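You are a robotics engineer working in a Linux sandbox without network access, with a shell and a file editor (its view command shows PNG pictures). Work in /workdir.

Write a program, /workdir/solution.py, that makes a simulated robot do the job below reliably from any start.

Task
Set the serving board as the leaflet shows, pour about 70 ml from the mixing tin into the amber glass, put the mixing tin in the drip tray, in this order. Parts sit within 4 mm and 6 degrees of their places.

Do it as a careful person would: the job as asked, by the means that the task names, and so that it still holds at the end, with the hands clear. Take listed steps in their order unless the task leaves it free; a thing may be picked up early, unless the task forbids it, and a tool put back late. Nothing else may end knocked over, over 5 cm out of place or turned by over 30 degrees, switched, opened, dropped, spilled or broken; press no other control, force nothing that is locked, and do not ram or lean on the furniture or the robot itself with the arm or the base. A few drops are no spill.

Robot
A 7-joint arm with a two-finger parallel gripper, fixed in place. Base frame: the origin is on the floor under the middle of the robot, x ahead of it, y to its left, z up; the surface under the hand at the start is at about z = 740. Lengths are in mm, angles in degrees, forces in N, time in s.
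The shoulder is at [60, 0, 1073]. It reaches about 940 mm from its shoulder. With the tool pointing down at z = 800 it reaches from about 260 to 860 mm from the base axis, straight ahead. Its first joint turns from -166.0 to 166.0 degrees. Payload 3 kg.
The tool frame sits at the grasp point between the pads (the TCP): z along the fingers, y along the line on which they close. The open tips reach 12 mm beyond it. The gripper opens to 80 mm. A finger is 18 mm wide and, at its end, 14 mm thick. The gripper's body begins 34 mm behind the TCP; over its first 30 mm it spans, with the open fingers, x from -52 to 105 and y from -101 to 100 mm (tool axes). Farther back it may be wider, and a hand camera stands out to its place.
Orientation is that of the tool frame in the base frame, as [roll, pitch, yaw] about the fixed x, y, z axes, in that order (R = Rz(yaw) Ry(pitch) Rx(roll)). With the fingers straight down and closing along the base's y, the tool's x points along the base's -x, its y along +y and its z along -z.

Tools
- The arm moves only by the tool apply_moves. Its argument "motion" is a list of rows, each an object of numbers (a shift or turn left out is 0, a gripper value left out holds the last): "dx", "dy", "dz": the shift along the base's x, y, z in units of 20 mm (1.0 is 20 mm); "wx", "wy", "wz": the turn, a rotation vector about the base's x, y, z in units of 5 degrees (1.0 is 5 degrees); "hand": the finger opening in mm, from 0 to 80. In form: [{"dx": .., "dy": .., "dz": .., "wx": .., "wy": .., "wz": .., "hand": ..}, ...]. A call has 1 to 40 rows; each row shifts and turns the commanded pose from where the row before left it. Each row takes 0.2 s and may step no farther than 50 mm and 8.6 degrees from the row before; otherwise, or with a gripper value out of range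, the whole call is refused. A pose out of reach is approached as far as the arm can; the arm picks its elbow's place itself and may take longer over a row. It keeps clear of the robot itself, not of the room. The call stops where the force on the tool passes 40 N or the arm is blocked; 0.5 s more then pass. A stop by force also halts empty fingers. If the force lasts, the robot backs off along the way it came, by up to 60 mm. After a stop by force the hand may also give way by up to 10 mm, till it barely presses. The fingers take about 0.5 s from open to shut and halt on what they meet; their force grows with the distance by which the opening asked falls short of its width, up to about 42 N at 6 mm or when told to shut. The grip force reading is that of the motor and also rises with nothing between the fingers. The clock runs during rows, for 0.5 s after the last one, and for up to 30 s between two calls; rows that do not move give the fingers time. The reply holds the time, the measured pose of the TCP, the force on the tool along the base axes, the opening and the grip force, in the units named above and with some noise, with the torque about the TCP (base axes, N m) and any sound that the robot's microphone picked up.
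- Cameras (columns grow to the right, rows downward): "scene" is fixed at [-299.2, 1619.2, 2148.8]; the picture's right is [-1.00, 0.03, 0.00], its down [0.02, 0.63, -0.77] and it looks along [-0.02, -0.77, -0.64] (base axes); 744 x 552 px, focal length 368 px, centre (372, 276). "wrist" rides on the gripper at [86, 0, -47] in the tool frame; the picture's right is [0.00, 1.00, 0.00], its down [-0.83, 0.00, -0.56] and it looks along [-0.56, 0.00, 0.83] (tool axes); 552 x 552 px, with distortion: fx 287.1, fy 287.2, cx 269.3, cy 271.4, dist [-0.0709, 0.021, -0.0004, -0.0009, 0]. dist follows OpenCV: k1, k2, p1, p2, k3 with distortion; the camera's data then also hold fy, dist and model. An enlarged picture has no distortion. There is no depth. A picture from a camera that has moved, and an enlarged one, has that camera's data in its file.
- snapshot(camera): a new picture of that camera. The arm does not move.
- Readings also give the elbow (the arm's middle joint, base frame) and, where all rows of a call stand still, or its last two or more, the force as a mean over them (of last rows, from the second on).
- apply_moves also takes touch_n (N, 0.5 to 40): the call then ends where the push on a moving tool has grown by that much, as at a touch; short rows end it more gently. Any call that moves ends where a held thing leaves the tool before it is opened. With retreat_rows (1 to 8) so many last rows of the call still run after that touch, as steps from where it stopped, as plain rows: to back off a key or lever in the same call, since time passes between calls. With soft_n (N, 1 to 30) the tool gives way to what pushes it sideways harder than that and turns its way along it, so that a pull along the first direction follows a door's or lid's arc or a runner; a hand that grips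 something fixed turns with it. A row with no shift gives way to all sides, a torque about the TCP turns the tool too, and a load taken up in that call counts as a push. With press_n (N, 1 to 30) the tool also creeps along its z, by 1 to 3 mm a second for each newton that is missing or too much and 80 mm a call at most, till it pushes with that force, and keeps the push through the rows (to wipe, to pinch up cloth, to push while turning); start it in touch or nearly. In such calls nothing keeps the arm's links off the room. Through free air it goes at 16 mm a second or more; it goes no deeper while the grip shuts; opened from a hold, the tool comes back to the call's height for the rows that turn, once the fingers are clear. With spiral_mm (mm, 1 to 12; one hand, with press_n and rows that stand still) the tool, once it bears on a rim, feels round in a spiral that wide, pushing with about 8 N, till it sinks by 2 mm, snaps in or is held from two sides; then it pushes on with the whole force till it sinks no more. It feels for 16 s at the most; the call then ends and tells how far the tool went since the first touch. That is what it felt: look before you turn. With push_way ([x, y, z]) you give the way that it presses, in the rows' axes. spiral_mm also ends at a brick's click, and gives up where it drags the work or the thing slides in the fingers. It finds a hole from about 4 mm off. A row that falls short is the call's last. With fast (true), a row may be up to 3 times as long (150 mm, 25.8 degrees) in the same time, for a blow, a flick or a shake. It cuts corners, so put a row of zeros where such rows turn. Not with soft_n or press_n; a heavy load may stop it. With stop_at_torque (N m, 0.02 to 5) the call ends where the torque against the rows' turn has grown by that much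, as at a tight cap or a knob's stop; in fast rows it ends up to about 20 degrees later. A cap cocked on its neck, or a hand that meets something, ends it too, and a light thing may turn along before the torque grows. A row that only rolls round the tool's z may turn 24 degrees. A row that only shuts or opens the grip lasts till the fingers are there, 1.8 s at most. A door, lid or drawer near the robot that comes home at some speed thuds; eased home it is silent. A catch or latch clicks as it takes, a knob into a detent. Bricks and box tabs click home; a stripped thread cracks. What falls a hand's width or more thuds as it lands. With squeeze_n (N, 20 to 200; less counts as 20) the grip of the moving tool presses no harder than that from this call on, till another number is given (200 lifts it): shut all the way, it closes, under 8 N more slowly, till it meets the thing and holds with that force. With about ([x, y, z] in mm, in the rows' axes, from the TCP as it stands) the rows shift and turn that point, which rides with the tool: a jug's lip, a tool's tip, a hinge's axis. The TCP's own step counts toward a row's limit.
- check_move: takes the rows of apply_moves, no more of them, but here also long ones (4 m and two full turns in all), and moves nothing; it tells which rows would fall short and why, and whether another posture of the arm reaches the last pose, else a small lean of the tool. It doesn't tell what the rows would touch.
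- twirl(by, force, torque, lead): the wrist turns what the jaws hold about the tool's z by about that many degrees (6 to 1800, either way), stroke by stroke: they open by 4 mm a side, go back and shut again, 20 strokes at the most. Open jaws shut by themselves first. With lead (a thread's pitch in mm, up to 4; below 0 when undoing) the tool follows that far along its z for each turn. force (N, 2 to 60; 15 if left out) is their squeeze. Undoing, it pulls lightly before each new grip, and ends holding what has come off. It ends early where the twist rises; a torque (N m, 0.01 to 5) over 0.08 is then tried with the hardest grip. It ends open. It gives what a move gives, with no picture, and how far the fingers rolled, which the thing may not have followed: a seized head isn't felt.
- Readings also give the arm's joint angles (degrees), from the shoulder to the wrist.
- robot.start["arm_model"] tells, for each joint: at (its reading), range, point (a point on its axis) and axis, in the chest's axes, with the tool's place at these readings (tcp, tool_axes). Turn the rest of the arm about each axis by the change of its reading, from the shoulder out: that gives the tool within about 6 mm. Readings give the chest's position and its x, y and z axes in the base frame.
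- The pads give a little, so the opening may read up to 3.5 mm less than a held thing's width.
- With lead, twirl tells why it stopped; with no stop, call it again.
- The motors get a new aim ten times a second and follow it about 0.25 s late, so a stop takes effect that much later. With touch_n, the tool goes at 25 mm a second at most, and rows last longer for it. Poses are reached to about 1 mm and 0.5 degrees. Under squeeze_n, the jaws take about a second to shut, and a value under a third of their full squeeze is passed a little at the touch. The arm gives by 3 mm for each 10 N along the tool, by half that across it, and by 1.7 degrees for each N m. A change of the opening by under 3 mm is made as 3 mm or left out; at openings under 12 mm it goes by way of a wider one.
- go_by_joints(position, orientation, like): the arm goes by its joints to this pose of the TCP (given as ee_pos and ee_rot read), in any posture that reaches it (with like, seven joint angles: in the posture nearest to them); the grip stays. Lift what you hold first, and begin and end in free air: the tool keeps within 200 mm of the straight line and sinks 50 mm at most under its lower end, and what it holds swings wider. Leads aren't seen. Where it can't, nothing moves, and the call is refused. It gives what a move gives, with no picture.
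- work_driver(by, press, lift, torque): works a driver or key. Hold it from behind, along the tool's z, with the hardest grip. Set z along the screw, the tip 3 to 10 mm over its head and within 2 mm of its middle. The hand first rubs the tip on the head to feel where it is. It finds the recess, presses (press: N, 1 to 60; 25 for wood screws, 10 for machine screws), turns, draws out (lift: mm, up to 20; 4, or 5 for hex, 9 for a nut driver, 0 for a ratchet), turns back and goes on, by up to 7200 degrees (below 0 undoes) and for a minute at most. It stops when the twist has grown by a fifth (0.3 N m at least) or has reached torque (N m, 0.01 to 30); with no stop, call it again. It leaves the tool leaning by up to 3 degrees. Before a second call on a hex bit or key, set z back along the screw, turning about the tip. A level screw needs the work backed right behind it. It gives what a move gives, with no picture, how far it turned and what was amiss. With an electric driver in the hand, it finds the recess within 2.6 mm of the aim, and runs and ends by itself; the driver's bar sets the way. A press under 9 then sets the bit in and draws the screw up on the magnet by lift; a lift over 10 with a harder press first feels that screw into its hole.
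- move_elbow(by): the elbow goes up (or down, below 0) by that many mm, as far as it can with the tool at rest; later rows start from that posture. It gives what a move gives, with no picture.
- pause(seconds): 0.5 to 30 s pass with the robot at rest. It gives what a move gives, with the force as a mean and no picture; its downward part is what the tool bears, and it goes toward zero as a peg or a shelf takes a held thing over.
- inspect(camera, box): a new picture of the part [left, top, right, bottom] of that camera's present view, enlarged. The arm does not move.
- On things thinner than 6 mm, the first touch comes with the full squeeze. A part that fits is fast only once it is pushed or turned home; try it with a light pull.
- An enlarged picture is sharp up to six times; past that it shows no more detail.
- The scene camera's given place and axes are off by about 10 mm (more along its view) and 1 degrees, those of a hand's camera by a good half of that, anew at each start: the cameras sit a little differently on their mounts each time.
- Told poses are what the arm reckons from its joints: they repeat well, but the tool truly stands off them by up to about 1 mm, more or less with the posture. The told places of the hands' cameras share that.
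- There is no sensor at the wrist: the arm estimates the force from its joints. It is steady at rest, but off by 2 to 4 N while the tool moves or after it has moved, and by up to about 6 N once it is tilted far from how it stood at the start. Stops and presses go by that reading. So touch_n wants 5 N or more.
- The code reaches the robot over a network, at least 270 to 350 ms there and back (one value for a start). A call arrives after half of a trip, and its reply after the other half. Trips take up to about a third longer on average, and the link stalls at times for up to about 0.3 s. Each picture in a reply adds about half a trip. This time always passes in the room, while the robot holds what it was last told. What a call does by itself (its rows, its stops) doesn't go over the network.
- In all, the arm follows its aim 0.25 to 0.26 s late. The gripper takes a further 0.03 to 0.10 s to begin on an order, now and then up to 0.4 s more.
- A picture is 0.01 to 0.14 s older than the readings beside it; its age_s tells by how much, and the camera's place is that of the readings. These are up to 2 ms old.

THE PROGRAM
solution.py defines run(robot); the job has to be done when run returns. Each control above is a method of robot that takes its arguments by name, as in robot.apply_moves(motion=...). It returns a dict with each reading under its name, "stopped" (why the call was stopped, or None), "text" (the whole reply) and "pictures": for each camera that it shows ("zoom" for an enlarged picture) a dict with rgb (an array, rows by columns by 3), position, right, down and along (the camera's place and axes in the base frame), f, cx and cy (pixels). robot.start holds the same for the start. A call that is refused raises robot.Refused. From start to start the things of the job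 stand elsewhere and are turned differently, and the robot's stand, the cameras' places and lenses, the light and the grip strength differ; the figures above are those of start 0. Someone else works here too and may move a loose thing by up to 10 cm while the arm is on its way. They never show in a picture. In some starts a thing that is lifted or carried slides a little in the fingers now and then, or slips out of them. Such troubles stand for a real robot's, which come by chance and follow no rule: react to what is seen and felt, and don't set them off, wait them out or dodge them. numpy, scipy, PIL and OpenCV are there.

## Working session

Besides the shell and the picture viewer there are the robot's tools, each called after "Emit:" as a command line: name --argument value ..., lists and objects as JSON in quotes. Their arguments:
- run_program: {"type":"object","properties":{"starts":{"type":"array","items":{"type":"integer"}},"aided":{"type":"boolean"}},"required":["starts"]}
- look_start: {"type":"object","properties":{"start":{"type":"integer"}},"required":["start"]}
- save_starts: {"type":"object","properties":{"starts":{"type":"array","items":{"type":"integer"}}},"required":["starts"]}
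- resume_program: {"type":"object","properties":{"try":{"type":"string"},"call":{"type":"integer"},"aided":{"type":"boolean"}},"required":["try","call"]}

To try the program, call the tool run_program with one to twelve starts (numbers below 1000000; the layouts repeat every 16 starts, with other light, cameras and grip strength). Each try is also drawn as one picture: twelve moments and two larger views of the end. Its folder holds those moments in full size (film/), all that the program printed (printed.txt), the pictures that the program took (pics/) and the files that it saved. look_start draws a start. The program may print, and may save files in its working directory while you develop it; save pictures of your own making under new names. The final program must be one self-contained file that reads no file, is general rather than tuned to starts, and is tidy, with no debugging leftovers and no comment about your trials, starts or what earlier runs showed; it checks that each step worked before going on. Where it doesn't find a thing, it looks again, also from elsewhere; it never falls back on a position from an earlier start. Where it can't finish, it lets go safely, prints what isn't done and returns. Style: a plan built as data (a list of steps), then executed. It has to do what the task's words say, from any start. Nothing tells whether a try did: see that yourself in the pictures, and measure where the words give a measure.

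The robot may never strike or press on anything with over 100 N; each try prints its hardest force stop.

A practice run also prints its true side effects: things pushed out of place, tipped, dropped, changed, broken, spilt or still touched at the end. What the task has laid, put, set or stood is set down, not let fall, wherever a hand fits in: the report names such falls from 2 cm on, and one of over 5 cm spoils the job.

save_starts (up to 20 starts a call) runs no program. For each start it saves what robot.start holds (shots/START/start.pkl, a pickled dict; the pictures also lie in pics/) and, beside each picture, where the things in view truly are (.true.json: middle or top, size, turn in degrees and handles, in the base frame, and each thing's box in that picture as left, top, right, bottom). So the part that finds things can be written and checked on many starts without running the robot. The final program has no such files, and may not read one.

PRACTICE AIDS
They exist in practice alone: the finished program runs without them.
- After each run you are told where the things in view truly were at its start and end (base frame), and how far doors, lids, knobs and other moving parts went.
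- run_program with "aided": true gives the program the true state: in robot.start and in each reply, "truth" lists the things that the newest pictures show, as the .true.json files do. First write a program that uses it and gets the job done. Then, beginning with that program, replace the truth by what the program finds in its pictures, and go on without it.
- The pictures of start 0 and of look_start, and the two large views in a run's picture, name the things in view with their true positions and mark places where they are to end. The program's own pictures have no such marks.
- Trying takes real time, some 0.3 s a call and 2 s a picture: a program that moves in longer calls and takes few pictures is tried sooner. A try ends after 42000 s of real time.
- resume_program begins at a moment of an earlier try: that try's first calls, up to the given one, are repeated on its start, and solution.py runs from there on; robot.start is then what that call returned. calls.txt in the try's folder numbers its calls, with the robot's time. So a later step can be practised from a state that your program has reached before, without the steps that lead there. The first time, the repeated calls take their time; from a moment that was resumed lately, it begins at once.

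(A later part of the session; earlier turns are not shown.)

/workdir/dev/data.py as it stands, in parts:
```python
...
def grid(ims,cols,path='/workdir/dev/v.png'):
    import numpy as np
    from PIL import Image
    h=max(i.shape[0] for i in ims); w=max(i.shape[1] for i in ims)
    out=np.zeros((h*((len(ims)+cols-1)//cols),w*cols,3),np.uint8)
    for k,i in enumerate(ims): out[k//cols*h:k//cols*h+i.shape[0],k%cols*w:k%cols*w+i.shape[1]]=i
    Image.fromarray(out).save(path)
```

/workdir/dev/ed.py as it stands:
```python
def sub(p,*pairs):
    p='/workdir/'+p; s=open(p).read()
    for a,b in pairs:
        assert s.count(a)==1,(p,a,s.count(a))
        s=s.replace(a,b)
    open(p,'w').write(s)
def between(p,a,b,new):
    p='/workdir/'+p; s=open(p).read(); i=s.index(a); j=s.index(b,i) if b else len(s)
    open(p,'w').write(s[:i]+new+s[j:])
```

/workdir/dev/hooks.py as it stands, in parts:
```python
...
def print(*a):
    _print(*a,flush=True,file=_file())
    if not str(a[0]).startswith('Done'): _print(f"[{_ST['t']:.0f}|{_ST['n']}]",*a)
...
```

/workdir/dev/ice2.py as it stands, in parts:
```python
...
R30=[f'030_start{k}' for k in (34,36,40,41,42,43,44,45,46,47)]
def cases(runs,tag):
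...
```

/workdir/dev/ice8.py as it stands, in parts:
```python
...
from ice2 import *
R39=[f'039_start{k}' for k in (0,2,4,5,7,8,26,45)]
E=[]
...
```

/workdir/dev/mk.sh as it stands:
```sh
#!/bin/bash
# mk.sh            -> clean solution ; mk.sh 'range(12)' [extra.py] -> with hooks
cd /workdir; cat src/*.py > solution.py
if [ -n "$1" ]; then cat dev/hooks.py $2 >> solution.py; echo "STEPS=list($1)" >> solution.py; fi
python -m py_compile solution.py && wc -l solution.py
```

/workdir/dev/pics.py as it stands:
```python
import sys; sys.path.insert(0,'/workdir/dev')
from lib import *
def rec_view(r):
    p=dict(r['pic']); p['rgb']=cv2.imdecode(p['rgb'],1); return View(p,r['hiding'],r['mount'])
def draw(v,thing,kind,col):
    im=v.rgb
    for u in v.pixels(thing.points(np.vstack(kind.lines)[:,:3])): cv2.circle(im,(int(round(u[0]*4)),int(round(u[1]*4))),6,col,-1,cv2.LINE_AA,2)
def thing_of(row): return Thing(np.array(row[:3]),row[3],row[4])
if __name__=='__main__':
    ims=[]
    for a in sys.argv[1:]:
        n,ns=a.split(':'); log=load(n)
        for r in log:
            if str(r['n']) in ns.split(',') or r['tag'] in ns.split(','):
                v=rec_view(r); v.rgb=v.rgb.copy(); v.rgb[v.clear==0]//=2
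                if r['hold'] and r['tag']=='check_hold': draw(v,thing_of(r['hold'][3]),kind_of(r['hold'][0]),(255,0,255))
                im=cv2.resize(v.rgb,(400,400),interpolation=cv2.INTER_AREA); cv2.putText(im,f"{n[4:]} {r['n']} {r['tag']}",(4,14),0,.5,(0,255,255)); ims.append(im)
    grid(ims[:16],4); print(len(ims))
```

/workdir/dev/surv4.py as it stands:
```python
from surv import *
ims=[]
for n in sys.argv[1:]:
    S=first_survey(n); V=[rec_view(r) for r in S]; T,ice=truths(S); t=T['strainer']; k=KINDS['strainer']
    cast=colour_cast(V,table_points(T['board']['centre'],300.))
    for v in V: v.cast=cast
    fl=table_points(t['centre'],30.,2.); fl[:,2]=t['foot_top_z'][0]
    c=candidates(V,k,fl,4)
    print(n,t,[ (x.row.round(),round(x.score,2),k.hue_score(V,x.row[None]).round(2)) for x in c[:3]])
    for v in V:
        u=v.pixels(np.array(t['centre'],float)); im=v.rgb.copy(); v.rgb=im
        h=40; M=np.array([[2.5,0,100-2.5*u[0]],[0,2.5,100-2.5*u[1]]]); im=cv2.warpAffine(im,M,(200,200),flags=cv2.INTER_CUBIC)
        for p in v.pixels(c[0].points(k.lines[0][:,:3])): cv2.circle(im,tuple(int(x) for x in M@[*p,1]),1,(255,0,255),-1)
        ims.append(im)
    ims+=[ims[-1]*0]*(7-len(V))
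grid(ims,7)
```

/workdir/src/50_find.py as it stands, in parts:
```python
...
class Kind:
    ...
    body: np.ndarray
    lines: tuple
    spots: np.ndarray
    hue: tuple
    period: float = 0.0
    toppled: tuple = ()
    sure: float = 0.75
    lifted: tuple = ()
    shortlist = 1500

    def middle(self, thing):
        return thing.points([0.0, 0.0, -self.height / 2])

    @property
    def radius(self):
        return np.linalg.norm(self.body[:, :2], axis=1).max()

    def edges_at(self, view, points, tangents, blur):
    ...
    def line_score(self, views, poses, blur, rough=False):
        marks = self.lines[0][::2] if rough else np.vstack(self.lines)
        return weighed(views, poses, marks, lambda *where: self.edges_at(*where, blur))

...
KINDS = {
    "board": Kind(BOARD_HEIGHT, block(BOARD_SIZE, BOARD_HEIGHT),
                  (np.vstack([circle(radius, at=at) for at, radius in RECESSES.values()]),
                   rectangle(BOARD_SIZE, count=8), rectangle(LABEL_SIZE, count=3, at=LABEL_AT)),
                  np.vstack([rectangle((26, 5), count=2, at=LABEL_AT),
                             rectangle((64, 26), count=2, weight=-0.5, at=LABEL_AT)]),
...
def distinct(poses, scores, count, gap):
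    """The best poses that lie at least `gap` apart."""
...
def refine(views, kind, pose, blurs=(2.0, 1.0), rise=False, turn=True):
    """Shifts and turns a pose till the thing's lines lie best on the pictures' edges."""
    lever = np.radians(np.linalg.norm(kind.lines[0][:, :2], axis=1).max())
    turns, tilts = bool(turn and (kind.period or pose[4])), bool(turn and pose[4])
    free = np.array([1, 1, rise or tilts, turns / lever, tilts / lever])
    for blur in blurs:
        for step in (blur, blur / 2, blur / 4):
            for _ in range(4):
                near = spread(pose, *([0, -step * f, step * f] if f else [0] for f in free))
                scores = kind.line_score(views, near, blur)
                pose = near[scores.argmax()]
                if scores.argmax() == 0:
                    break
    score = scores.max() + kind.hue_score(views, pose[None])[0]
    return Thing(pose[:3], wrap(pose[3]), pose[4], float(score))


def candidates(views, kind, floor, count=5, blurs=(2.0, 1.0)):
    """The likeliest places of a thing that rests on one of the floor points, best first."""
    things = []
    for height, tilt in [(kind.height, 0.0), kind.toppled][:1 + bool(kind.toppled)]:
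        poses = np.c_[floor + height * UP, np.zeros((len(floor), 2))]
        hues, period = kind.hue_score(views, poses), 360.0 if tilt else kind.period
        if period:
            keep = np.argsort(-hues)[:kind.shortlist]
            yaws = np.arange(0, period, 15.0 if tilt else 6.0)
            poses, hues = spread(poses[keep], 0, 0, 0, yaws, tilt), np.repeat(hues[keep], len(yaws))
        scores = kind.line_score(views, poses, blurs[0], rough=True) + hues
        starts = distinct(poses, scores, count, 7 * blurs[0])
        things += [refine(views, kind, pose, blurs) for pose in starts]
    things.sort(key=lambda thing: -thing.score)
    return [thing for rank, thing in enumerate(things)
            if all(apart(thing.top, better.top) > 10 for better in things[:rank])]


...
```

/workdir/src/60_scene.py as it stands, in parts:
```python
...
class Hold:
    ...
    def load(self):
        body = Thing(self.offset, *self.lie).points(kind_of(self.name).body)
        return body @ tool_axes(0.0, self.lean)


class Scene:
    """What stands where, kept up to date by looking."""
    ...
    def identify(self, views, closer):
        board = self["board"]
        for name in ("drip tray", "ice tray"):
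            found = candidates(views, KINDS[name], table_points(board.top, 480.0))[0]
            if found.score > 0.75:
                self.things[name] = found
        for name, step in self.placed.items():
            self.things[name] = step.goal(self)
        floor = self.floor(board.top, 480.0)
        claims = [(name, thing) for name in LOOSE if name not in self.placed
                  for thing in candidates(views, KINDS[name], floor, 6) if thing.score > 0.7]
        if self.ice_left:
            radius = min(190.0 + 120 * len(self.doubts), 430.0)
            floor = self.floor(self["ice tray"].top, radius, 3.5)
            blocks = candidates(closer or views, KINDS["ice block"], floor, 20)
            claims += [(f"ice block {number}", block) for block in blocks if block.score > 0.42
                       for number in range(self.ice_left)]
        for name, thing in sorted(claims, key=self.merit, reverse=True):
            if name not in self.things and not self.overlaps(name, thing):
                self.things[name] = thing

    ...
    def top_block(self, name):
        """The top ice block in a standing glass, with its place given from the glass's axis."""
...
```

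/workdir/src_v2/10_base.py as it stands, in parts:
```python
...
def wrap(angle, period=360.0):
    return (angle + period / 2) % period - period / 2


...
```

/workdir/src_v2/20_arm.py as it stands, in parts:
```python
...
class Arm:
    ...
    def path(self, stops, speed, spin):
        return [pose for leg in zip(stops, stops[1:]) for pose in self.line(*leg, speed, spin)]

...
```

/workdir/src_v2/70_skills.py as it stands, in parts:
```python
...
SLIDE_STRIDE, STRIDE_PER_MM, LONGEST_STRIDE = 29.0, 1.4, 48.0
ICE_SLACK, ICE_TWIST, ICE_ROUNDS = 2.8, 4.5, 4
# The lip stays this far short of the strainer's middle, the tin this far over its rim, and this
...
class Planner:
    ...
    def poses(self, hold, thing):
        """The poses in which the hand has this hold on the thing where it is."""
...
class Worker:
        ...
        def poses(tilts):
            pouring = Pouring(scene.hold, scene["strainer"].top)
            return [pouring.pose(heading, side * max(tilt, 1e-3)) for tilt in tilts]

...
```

View /workdir/dev/v.png

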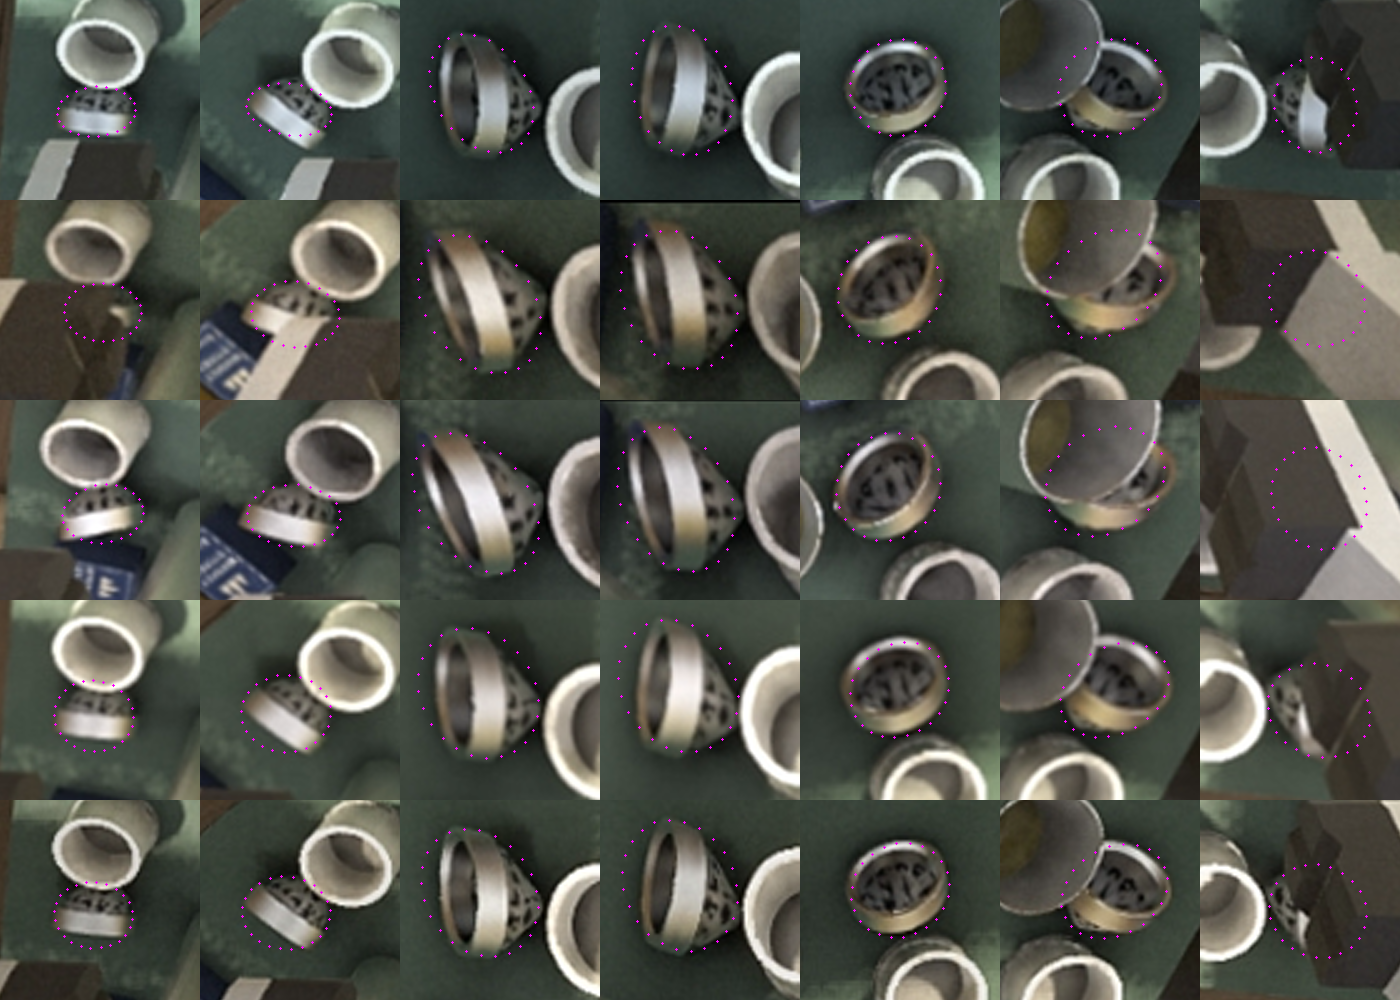

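```bash
cd /workdir/dev && sed -i "s/; fl\[:,2\]=t\['foot_top_z'\]\[0\]//" surv4.py && python surv4.py 041_start78 041_start64 039_start0 030_start46 041_start94 | sed 's/{.*}//'
```

```text
041_start78  [(array([400., 284., 774., -39.,  51.]), 0.91, array([0.3], dtype=float32))]
041_start64  [(array([489., -87., 774., -61.,  52.]), 0.76, array([0.3], dtype=float32)), (array([498., -94., 785.,   0.,   0.]), 0.26, array([0.2], dtype=float32))]
039_start0  [(array([492., -86., 776., -58.,  51.]), 0.84, array([0.3], dtype=float32)), (array([488., -62., 785.,   0.,   0.]), 0.41, array([0.2], dtype=float32))]
030_start46  [(array([401., 284., 778., -38.,  47.]), 0.89, array([0.3], dtype=float32)), (array([392., 290., 771., 112.,  10.]), 0.78, array([0.3], dtype=float32))]
041_start94  [(array([398., 284., 776., -39.,  49.]), 0.91, array([0.3], dtype=float32)), (array([390., 290., 771., 113.,  10.]), 0.75, array([0.3], dtype=float32))]
```

```bash
cd /workdir && grep -n -A40 "Done: the lime" runs/040_start55/trace.txt | cut -c1-230
```

```text
105:Done: the lime in the small recess.
106-Trouble with the strainer on the amber glass: the strainer has not been found.
107-   [665|326] joints [ 70. -22. -21. 130. -22.  78. -60.] [ 47. -21.   0. 131. -14.  75. -66.] [-0.2  0.6  0.2]
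108-   [674|331] survey mount [ 2.3 -0.7 -2.3  0.4 -0.2  0.5] {'board': 0.77, 'driay': 1.03, 'iceay': 1.14, 'ambss': 0.0, 'sodss': 0.0, 'limme': 0.0, 'mixin': 1.13, 'strst': 0.92, 'strer': 0.74}
109-   [674|331] take strainer [-6.   0.4  4. ] lean 10 turn 152 lie (np.float64(176.0), np.float64(75.12712557240505))
110-   [699|335] examine strainer 1.17 [196.1 647.8 775.1  45.   60.1]  err [-421.7  247.     1.9] yaw -15 tilt 52
111-Trouble with the strainer on the amber glass: the strainer has shifted.
112-   [703|336] take strainer [-0.  -0.  -2.4] lean 30 turn 147 lie (0.0, 0.0)
113-Trouble with the strainer on the amber glass: the strainer is not where it was.
114-   [737|352] joints [ 65. -11. -22. 121. -20.  75. -68.] [ 40. -11.   1. 122. -15.  73. -72.] [-0.  -0.5 -0. ]
115-   [746|357] survey mount [ 2.3 -0.7 -2.3  0.4 -0.2  0.5] {'board': 0.79, 'driay': 1.06, 'iceay': 1.08, 'ambss': 0.0, 'sodss': 0.0, 'limme': 0.0, 'mixin': 1.07, 'strst': 0.96}
116-Trouble with the strainer on the amber glass: the strainer has not been found.
117-   [796|373] survey mount [ 2.3 -0.7 -2.3  0.4 -0.2  0.5] {'board': 0.77, 'driay': 1.04, 'iceay': 1.1, 'ambss': 0.0, 'sodss': 0.0, 'limme': 0.0, 'mixin': 1.09, 'strst': 0.88, 'strer': 0.71}
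118-   [796|373] take strainer [-0.  -0.  -2.4] lean 33 turn -41 lie (0.0, 0.0)
119-Trouble with the strainer on the amber glass: the strainer is not where it was.
120-   [851|389] joints [ 64. -21. -20. 130. -22.  76. -65.] [ 41. -19.   1. 130. -15.  74. -71.] [-0.1 -0.  -0.2]
121-   [860|394] survey mount [ 2.3 -0.7 -2.3  0.4 -0.2  0.5] {'board': 0.78, 'driay': 1.04, 'iceay': 1.1, 'ambss': 0.0, 'sodss': 0.0, 'limme': 0.0, 'mixin': 1.09, 'strst': 0.95, 'strer': 0.75}
122-   [860|394] take strainer [ 5.9 -1.2  4. ] lean 0 turn -20 lie (np.float64(-12.0), np.float64(75.12712557240505))
123-Trouble with the strainer on the amber glass: the strainer is not where it was.
124-   [908|406] joints [ 90. -13. -27. 119.  -6.  78.   3.] [ 62. -12.  -1. 120.  -0.  77.  -1.] [-0.6 -0.2 -0.1]
125-   [925|415] survey mount [ 2.3 -0.7 -2.3  0.4 -0.2  0.5] {'board': 0.75, 'driay': 1.05, 'iceay': 1.05, 'ambss': 0.0, 'sodss': 0.0, 'limme': 0.0, 'mixin': 1.09, 'strst': 0.93}
126-Trouble with the strainer on the amber glass: the strainer has not been found.
127-   [968|427] joints [ 74. -21. -22. 129. -22.  78. -58.] [ 48. -19.   0. 130. -14.  75. -64.] [-0.4  0.5 -0.3]
128-   [978|432] survey mount [ 2.3 -0.7 -2.3  0.4 -0.2  0.5] {'board': 0.77, 'driay': 1.04, 'iceay': 1.12, 'ambss': 0.0, 'sodss': 0.0, 'limme': 0.0, 'mixin': 1.11, 'strst': 0.91, 'strer': 0.71}
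129-   [978|432] take strainer [-4.9  3.5  4. ] lean 10 turn -178 lie (np.float64(144.0), np.float64(75.12712557240505))
130-Trouble with the strainer on the amber glass: the strainer is not where it was.
131-Not done: the strainer on the amber glass; 70 ml in the amber glass; the mixing tin in the drip tray.
132-   [1017|442] joints [ 41. -22.  38. 143.  -8.  47.  73.] [ 78. -17.   2. 143. -24.  50.  85.] [-0.1 -0.6 -0.4]
133-   [1029|446] joints [104. -35. -61. 143. -16.  48. -55.] [ 40. -17.  -0. 142.  25.  50. -86.] [ 0.7  0.1 -0.2]
```

```bash
cd /workdir/dev && python - <<'E'
from pics import *
log=load('040_start55'); ims=[]
for r in log:
    if r['tag']=='examine' and r['n']>331:
        v=rec_view(r); v.rgb=v.rgb.copy(); k=KINDS['strainer']; th=thing_of(r['things']['strainer'])
        if r['n']==335: th=thing_of([196.1,647.8,775.1,45.,60.1])
        draw(v,th,k,(255,0,255)); ims.append(cv2.resize(v.rgb,(350,350),interpolation=cv2.INTER_AREA))
r=[r for r in log if r['tag']=='survey' and 320<r['n']<=331]
for x in r[:3]:
    v=rec_view(x); v.rgb=v.rgb.copy(); draw(v,thing_of([196.1,647.8,775.1,45.,60.1]),k,(255,0,255)); ims.append(cv2.resize(v.rgb,(350,350),interpolation=cv2.INTER_AREA))
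grid(ims,4)
E
```

```text
(no output)
```

View /workdir/dev/v.png

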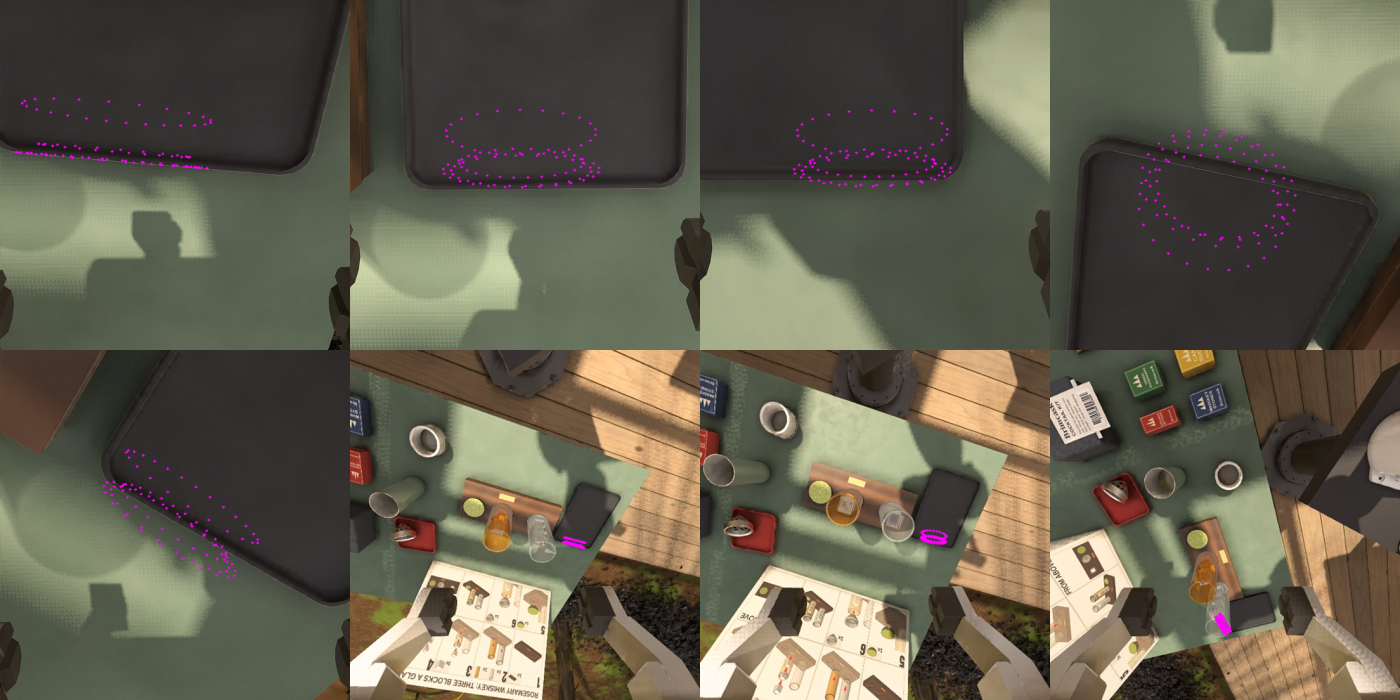

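```bash
cd /workdir && python - <<'E'
import sys; sys.path.insert(0,'dev')
from ed import *
sub('src/50_find.py',
("    shortlist = 1500\n","    shortlist = 8000\n"),
('''                scores = kind.line_score(views, near, blur)
                pose = near''','''                scores = kind.line_score(views, near, blur)
                if tilts:
                    scores -= 0.006 * np.maximum(abs(near[:, 4] - kind.toppled[1]) - 4, 0)
                pose = near'''),
('''        scores = kind.line_score(views, poses, blurs[0], rough=True) + hues
        starts = distinct(poses, scores, count, 7 * blurs[0])
''','''        scores = kind.line_score(views, poses, blurs[0], rough=True) + hues
        keep = np.argsort(-scores)[:4000]
        scores = kind.line_score(views, poses[keep], blurs[0]) + hues[keep]
        starts = distinct(poses[keep], scores, count, 7 * blurs[0])
'''))
sub('src/60_scene.py',("floor, 6) if thing.score > 0.7]","floor, 6) if thing.score > 0.62]"))
E
grep -n "refine(" src/*.py; cd dev && time python surv3.py
```

```text
src/50_find.py:175:def refine(views, kind, pose, blurs=(2.0, 1.0), rise=False, turn=True):
src/50_find.py:208:        things += [refine(views, kind, pose, blurs) for pose in starts]
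src/50_find.py:224:    return refine(views, kind, poses[scores.argmax()])
src/55_liquid.py:31:    tin = refine([view], KINDS["mixing tin"], tin.row, (1.0, 0.5, 0.25), rise=True, turn=False)
src/60_scene.py:175:                    refine(views, KINDS["board"], board.row), key=lambda thing: thing.score)
src/60_scene.py:256:        found = refine([view], kind, self[name].row, (2.0, *CLOSE), rise)
src/60_scene.py:266:        rim = refine([view], kind, poses[kind.line_score([view], poses, 0.5).argmax()], (0.5,))
src/60_scene.py:294:                    and refine([view], kind, thing.row).score < 0.7):
039_start0 [ 0.   -0.02] 19s  0.84
039_start7 [-0.    0.02] 20s  1.06
012_start20 [0. 0.] 18s drip tray off 5 s1.00 tilt 0/0 
010_start30 [-0.04 -0.04] 20s  0.9
030_start46 [ 0.01 -0.  ] 19s  0.89
040_start49 [0.02 0.03] 19s drip tray off 4 s1.24 tilt 0/0 
040_start55 [0.08 0.07] 19s  1.07
041_start64 [0.03 0.05] 17s  0.76
041_start71 [-0.    0.02] 18s  1.04
041_start78 [-0.07 -0.06] 19s  0.91
041_start87 [-0.    0.01] 19s drip tray off 4 s1.04 tilt 0/0 1.05
041_start94 [0.01 0.03] 17s  0.91
amber glass [0.96 0.97 0.99 1.16]
board [1.01 1.04 1.06 1.32]
drip tray [0.98 0.99 1.   1.32]
ice [0.52 0.52 0.53 0.73]
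ice tray [1.08 1.1  1.11 1.25]
lime [1.15 1.19 1.2  1.42]
mixing tin [1.   1.   1.01 1.23]
soda glass [0.81 0.83 0.84 1.08]
strainer [1.1  1.1  1.1  1.29]
strainer rest [0.99 1.03 1.04 1.35]
toppled [0.76 0.84 0.89 1.07]
real	7m39.648s
user	15m0.138s
sys	0m2.850s
```

```bash
cd /workdir && python - <<'E'
import sys; sys.path.insert(0,'dev')
from ed import *
sub('src/50_find.py',
('''                scores = kind.line_score(views, near, blur)
                if tilts:
                    scores -= 0.006 * np.maximum(abs(near[:, 4] - kind.toppled[1]) - 4, 0)
''','''                scores = kind.line_score(views, near, blur)
                scores -= 0.006 * np.maximum(abs(near[:, 4] - usual_tilt) - 4, 0)
'''),
('''    free = np.array([1, 1, rise or tilts, turns / lever, tilts / lever])
''','''    free, usual_tilt = np.array([1, 1, rise or tilts, turns / lever, tilts / lever]), pose[4]
'''))
E
cat dev/ice2.py; grep -h "block down" runs/0{30,39,40}_*/trace.txt | wc -l
```

```text
import sys; sys.path.insert(0,'/workdir/dev')
from pics import *
R30=[f'030_start{k}' for k in (34,36,40,41,42,43,44,45,46,47)]
def cases(runs,tag):
    for n in runs:
        for r in load(n):
            if r['tag']==tag and bool(r['hold'])==(tag!='top_block'):
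                T=r['truth']
                if r['hold']: name=r['hold'][0]; g=thing_of(r['hold'][3])
                else: name=min(('amber glass','soda glass'),key=lambda k:apart(r['things'][k],r['pic']['position'])); g=thing_of(r['things'][name])
                tg=[t for t in T if t['name']==name][0]
                cs=sorted([t for t in T if t['name']=='ice block' and apart(t['centre'],tg['centre'])<25 and abs(t['centre'][2]-tg['centre'][2])<60],key=lambda t:t['centre'][2])
                yield n,r,name,g,tg,cs
if __name__=='__main__':
    ims=[]; seen=set()
    for n,r,name,g,tg,cs in cases(R30,'ice_ahead'):
        if r['hold'][1]<35 or (n,name,len(cs)) in seen: continue
        seen.add((n,name,len(cs))); v=rec_view(r); g=refine([v],KINDS[name],g.row,CLOSE)
        m=v.pixels(g.top-120*UP); s=130
        M=np.array([[1,0,-(m[0]-s)],[0,1,-(m[1]-s*.8)]])*(400/2/s)
        im=cv2.warpAffine(v.rgb,M,(400,400),flags=cv2.INTER_CUBIC)
        for rad,z,col in ((GLASS,-140,(255,0,255)),(GLASS,-128,(0,255,255))):
            for p in Thing(g.top).points(circle(rad,z,10)[:,:3]): cv2.circle(im,tuple(int(x) for x in M@np.r_[v.pixels(p),1]),1,col,-1)
        cv2.putText(im,f"{n[4:]} {r['n']} n{len(cs)} tilt {tg['tilt']}",(4,14),0,.5,(0,255,255)); ims.append(im)
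    grid(ims[:16],4); print(len(ims))
215
```

```bash
cd /workdir/dev && cat > top1.py <<'E'
from ice2 import *
from replay import FakeRobot
RUNS=R30+[f'039_start{k}' for k in (0,2,4,5,7,8,26,45)]+[f'040_start{k}' for k in (49,55,57,58,60,61,63)]
def build():
    out=[]
    for n,r,name,g,tg,cs in cases(RUNS,'top_block'):
        if cs: out.append((n,{k:r[k] for k in('pic','hiding','mount','n','things')},name,g,tg,cs))
    pickle.dump(out,open('cache/tops.pkl','wb'))
def run_one(c):
    n,r,name,g,tg,cs=c; v=rec_view(r); s=Scene.__new__(Scene); s.things={name:g}; s.ice_in={name:len(cs)}; s.picture=lambda *a,**k:v
    b=s.top_block(name); t=cs[-1]
    return (len(cs),name[0]=='a',b.score,*b.top[:2],b.yaw,*np.subtract(t['centre'],tg['centre'])[:2],t['yaw'],t['tilt'])
def report(C,R):
    e=np.hypot(R[:,3]-R[:,6],R[:,4]-R[:,7]); ey=wrap(R[:,5]-R[:,8],90)
    for k in (1,2,3):
        for a in (0,1):
            m=(R[:,0]==k)&(R[:,1]==a)&(R[:,9]<3)
            print(k,'amber' if a else 'soda ',m.sum(),'pos',np.percentile(e[m],[50,90,100]),'yaw',np.percentile(abs(ey[m]),[50,90,100]),'score',np.round(np.percentile(R[m,2],[0,10,50])*100))
    bad=[i for i in range(len(R)) if e[i]>1.6 or abs(ey[i])>3]
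    for i in bad: print(i,C[i][0],C[i][1]['n'],R[i,:2],'%.2f'%R[i,2],R[i,3:6],R[i,6:])
    return bad
if __name__=='__main__':
    if not os.path.exists('cache/tops.pkl'): build()
    C=pickle.load(open('cache/tops.pkl','rb'))
    from multiprocessing import Pool
    cv2.setNumThreads(1)
    with Pool(2) as p: R=np.array(p.map(run_one,C))
    np.save('cache/tops.npy',R); report(C,R)
E
time python top1.py
```

```text
1 soda  33 pos [0.5 1.1 1.4] yaw [1. 1. 2.] score [ 94. 112. 125.]
1 amber 27 pos [0.5 1.1 1.1] yaw [1.  1.4 2. ] score [ 94.  97. 110.]
2 soda  38 pos [0.5 1.  1.4] yaw [0.5 1.  2. ] score [ 96. 107. 118.]
2 amber 37 pos [0.5 1.1 2.8] yaw [0. 1. 2.] score [104. 109. 119.]
3 soda  37 pos [0.7 1.2 1.8] yaw [1. 2. 3.] score [ 87.  93. 105.]
3 amber 39 pos [0.7 1.1 1.1] yaw [1. 1. 3.] score [ 88. 106. 121.]
58 030_start45 165 [2. 1.] 1.09 [  2.  -1. -41.] [ 4. -3. 51.  0.]
198 040_start60 488 [3. 0.] 0.87 [ -0.5  -2.  -43. ] [ -2.  -1. -44.   0.]
real	0m32.121s
user	0m59.960s
sys	0m2.490s
```

```bash
cd /workdir/dev && python - <<'E'
from top1 import *
C=pickle.load(open('cache/tops.pkl','rb')); R=np.load('cache/tops.npy')
rows=[]
for c,r in zip(C,R):
    n,rec,name,g,tg,cs=c; by=rec['things']['board'][3]
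    if n.startswith('030') : continue
    off=np.hypot(*r[3:5]); turn=wrap(r[5]-by,90)
    toff=max(np.hypot(*(np.subtract(t['centre'][:2],tg['centre'][:2]))) for t in cs); tturn=max(abs(wrap(t['yaw']-by,90)) for t in cs)
    if off<2.8 and abs(turn)<4.5: rows.append((off,abs(turn),toff,tturn,len(cs)))
rows=np.array(rows); print(len(rows))
print('read off',np.histogram(rows[:,0],[0,1,1.5,2,2.4,2.8])[0],'read turn',np.histogram(rows[:,1],[0,1,2,3,3.5,4,4.5])[0])
print(rows[(rows[:,2]>2.9)|(rows[:,3]>4.4)])
E
```

```text
64
read off [16 14 18 13  3] read turn [31 13 11  4  4  1]
[[ 1.1  4.4  0.   4.4  3. ]
 [ 1.   1.   1.   6.   3. ]
 [ 2.1  1.2  5.  32.8  3. ]
 [ 1.5  3.   3.2  3.   2. ]
 [ 0.5  3.6  1.4  5.4  3. ]
 [ 2.7  3.6  3.6  2.4  3. ]
 [ 1.6  3.7  2.2  4.7  3. ]
 [ 2.2  3.5  1.4  4.5  2. ]
 [ 1.6  2.4  2.2  4.4  3. ]]
```

```bash
cd /workdir/dev && python - <<'E'
from top1 import *
C=pickle.load(open('cache/tops.pkl','rb')); R=np.load('cache/tops.npy')
for c,r in zip(C,R):
    n,rec,name,g,tg,cs=c; by=rec['things']['board'][3]
    off=np.hypot(*r[3:5]); turn=wrap(r[5]-by,90)
    st=[(np.subtract(t['centre'],tg['centre']).tolist(),round(wrap(t['yaw']-by,90))) for t in cs]
    toff=max(np.hypot(*(np.subtract(t['centre'][:2],tg['centre'][:2]))) for t in cs); tturn=max(abs(wrap(t['yaw']-by,90)) for t in cs)
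    if off<2.8 and abs(turn)<4.5 and (toff>3.5 or tturn>5.5): print(n,rec['n'],name,round(off,1),round(turn,1),st)
E
cat force_ice.py
```

```text
030_start42 1095 soda glass 0.0 -0.7 [([-5.0, -6.0, -44.0], -2), ([-1.0, 0.0, -15.0], -1), ([0.0, 0.0, 14.0], 1)]
030_start45 165 amber glass 2.2 -1.1 [([1.0, 2.0, -44.0], 0), ([4.0, -3.0, -15.0], 1)]
030_start45 207 amber glass 1.6 -1.1 [([1.0, 2.0, -44.0], 0), ([3.0, -3.0, -15.0], 1), ([-1.0, 0.0, 14.0], 0)]
030_start46 650 soda glass 1.8 -3.4 [([6.0, 4.0, -44.0], 2), ([-1.0, 1.0, -15.0], -3)]
039_start8 228 amber glass 1.0 -1.0 [([-1.0, 0.0, -44.0], 6), ([0.0, 0.0, -15.0], -3), ([0.0, 0.0, 14.0], -1)]
039_start8 374 soda glass 2.1 -1.2 [([0.0, 5.0, -44.0], 30), ([0.0, 4.0, -15.0], 33), ([1.0, 1.0, 14.0], -1)]
040_start57 359 soda glass 2.7 -3.6 [([0.0, 0.0, -44.0], 1), ([1.0, -1.0, -15.0], 2), ([-3.0, 2.0, 14.0], -2)]
_g0=Arm.grip; _rng=np.random.default_rng(int(_tm.time()*1000)%2**31)
def _bad(a,o,**k):
    if _ST['tag']=='drop' and _rng.random()<0.6:
        g=a.pose; off=level(_rng.uniform(0,360))*_rng.uniform(2.5,4.5); a.move(replace(g.shifted(off),heading=g.heading+_rng.choice([0,0,1])*_rng.uniform(-30,30)))
    _g0(a,o,**k)
Arm.grip=_bad
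def _corners(w,r,name):
    s=w.scene; top,yaw=s[name].top,s['board'].yaw
    for c in (45,225):
        w.planner.tried.clear(); w.look_down_on(top+17.*2**.5*level(yaw+c),top[2]+45); s.ice_beyond(name,yaw+c)
    w.planner.tried.clear()
_wrap(Worker,'see_ice',_corners)
_ri=Worker.right_ice
def _right(w,step):
    if w.scene.ice_in[step.onto]<3: w.see_ice(step.onto)
    else: _ri(w,step)
PLAN=[replace(s,skill=_right) if s.skill is _ri else s for s in PLAN]
```

```bash
cd /workdir && sed -i 's/ICE_SLACK, ICE_TWIST, ICE_ROUNDS = 2.8, 4.5, 4/ICE_SLACK, ICE_TWIST, ICE_ROUNDS = 2.5, 4.2, 4/' src/70_skills.py && dev/mk.sh && awk 'length>100' solution.py && cd dev && python surv3.py 041_start78 040_start55 && cd ..
```

```text
1858 solution.py
041_start78 [-0.07 -0.06] 19s  0.91
040_start55 [0.08 0.07] 19s  1.07
amber glass 
board 
drip tray 
ice 
ice tray 
lime 
mixing tin 
soda glass 
strainer rest 
toppled 
```

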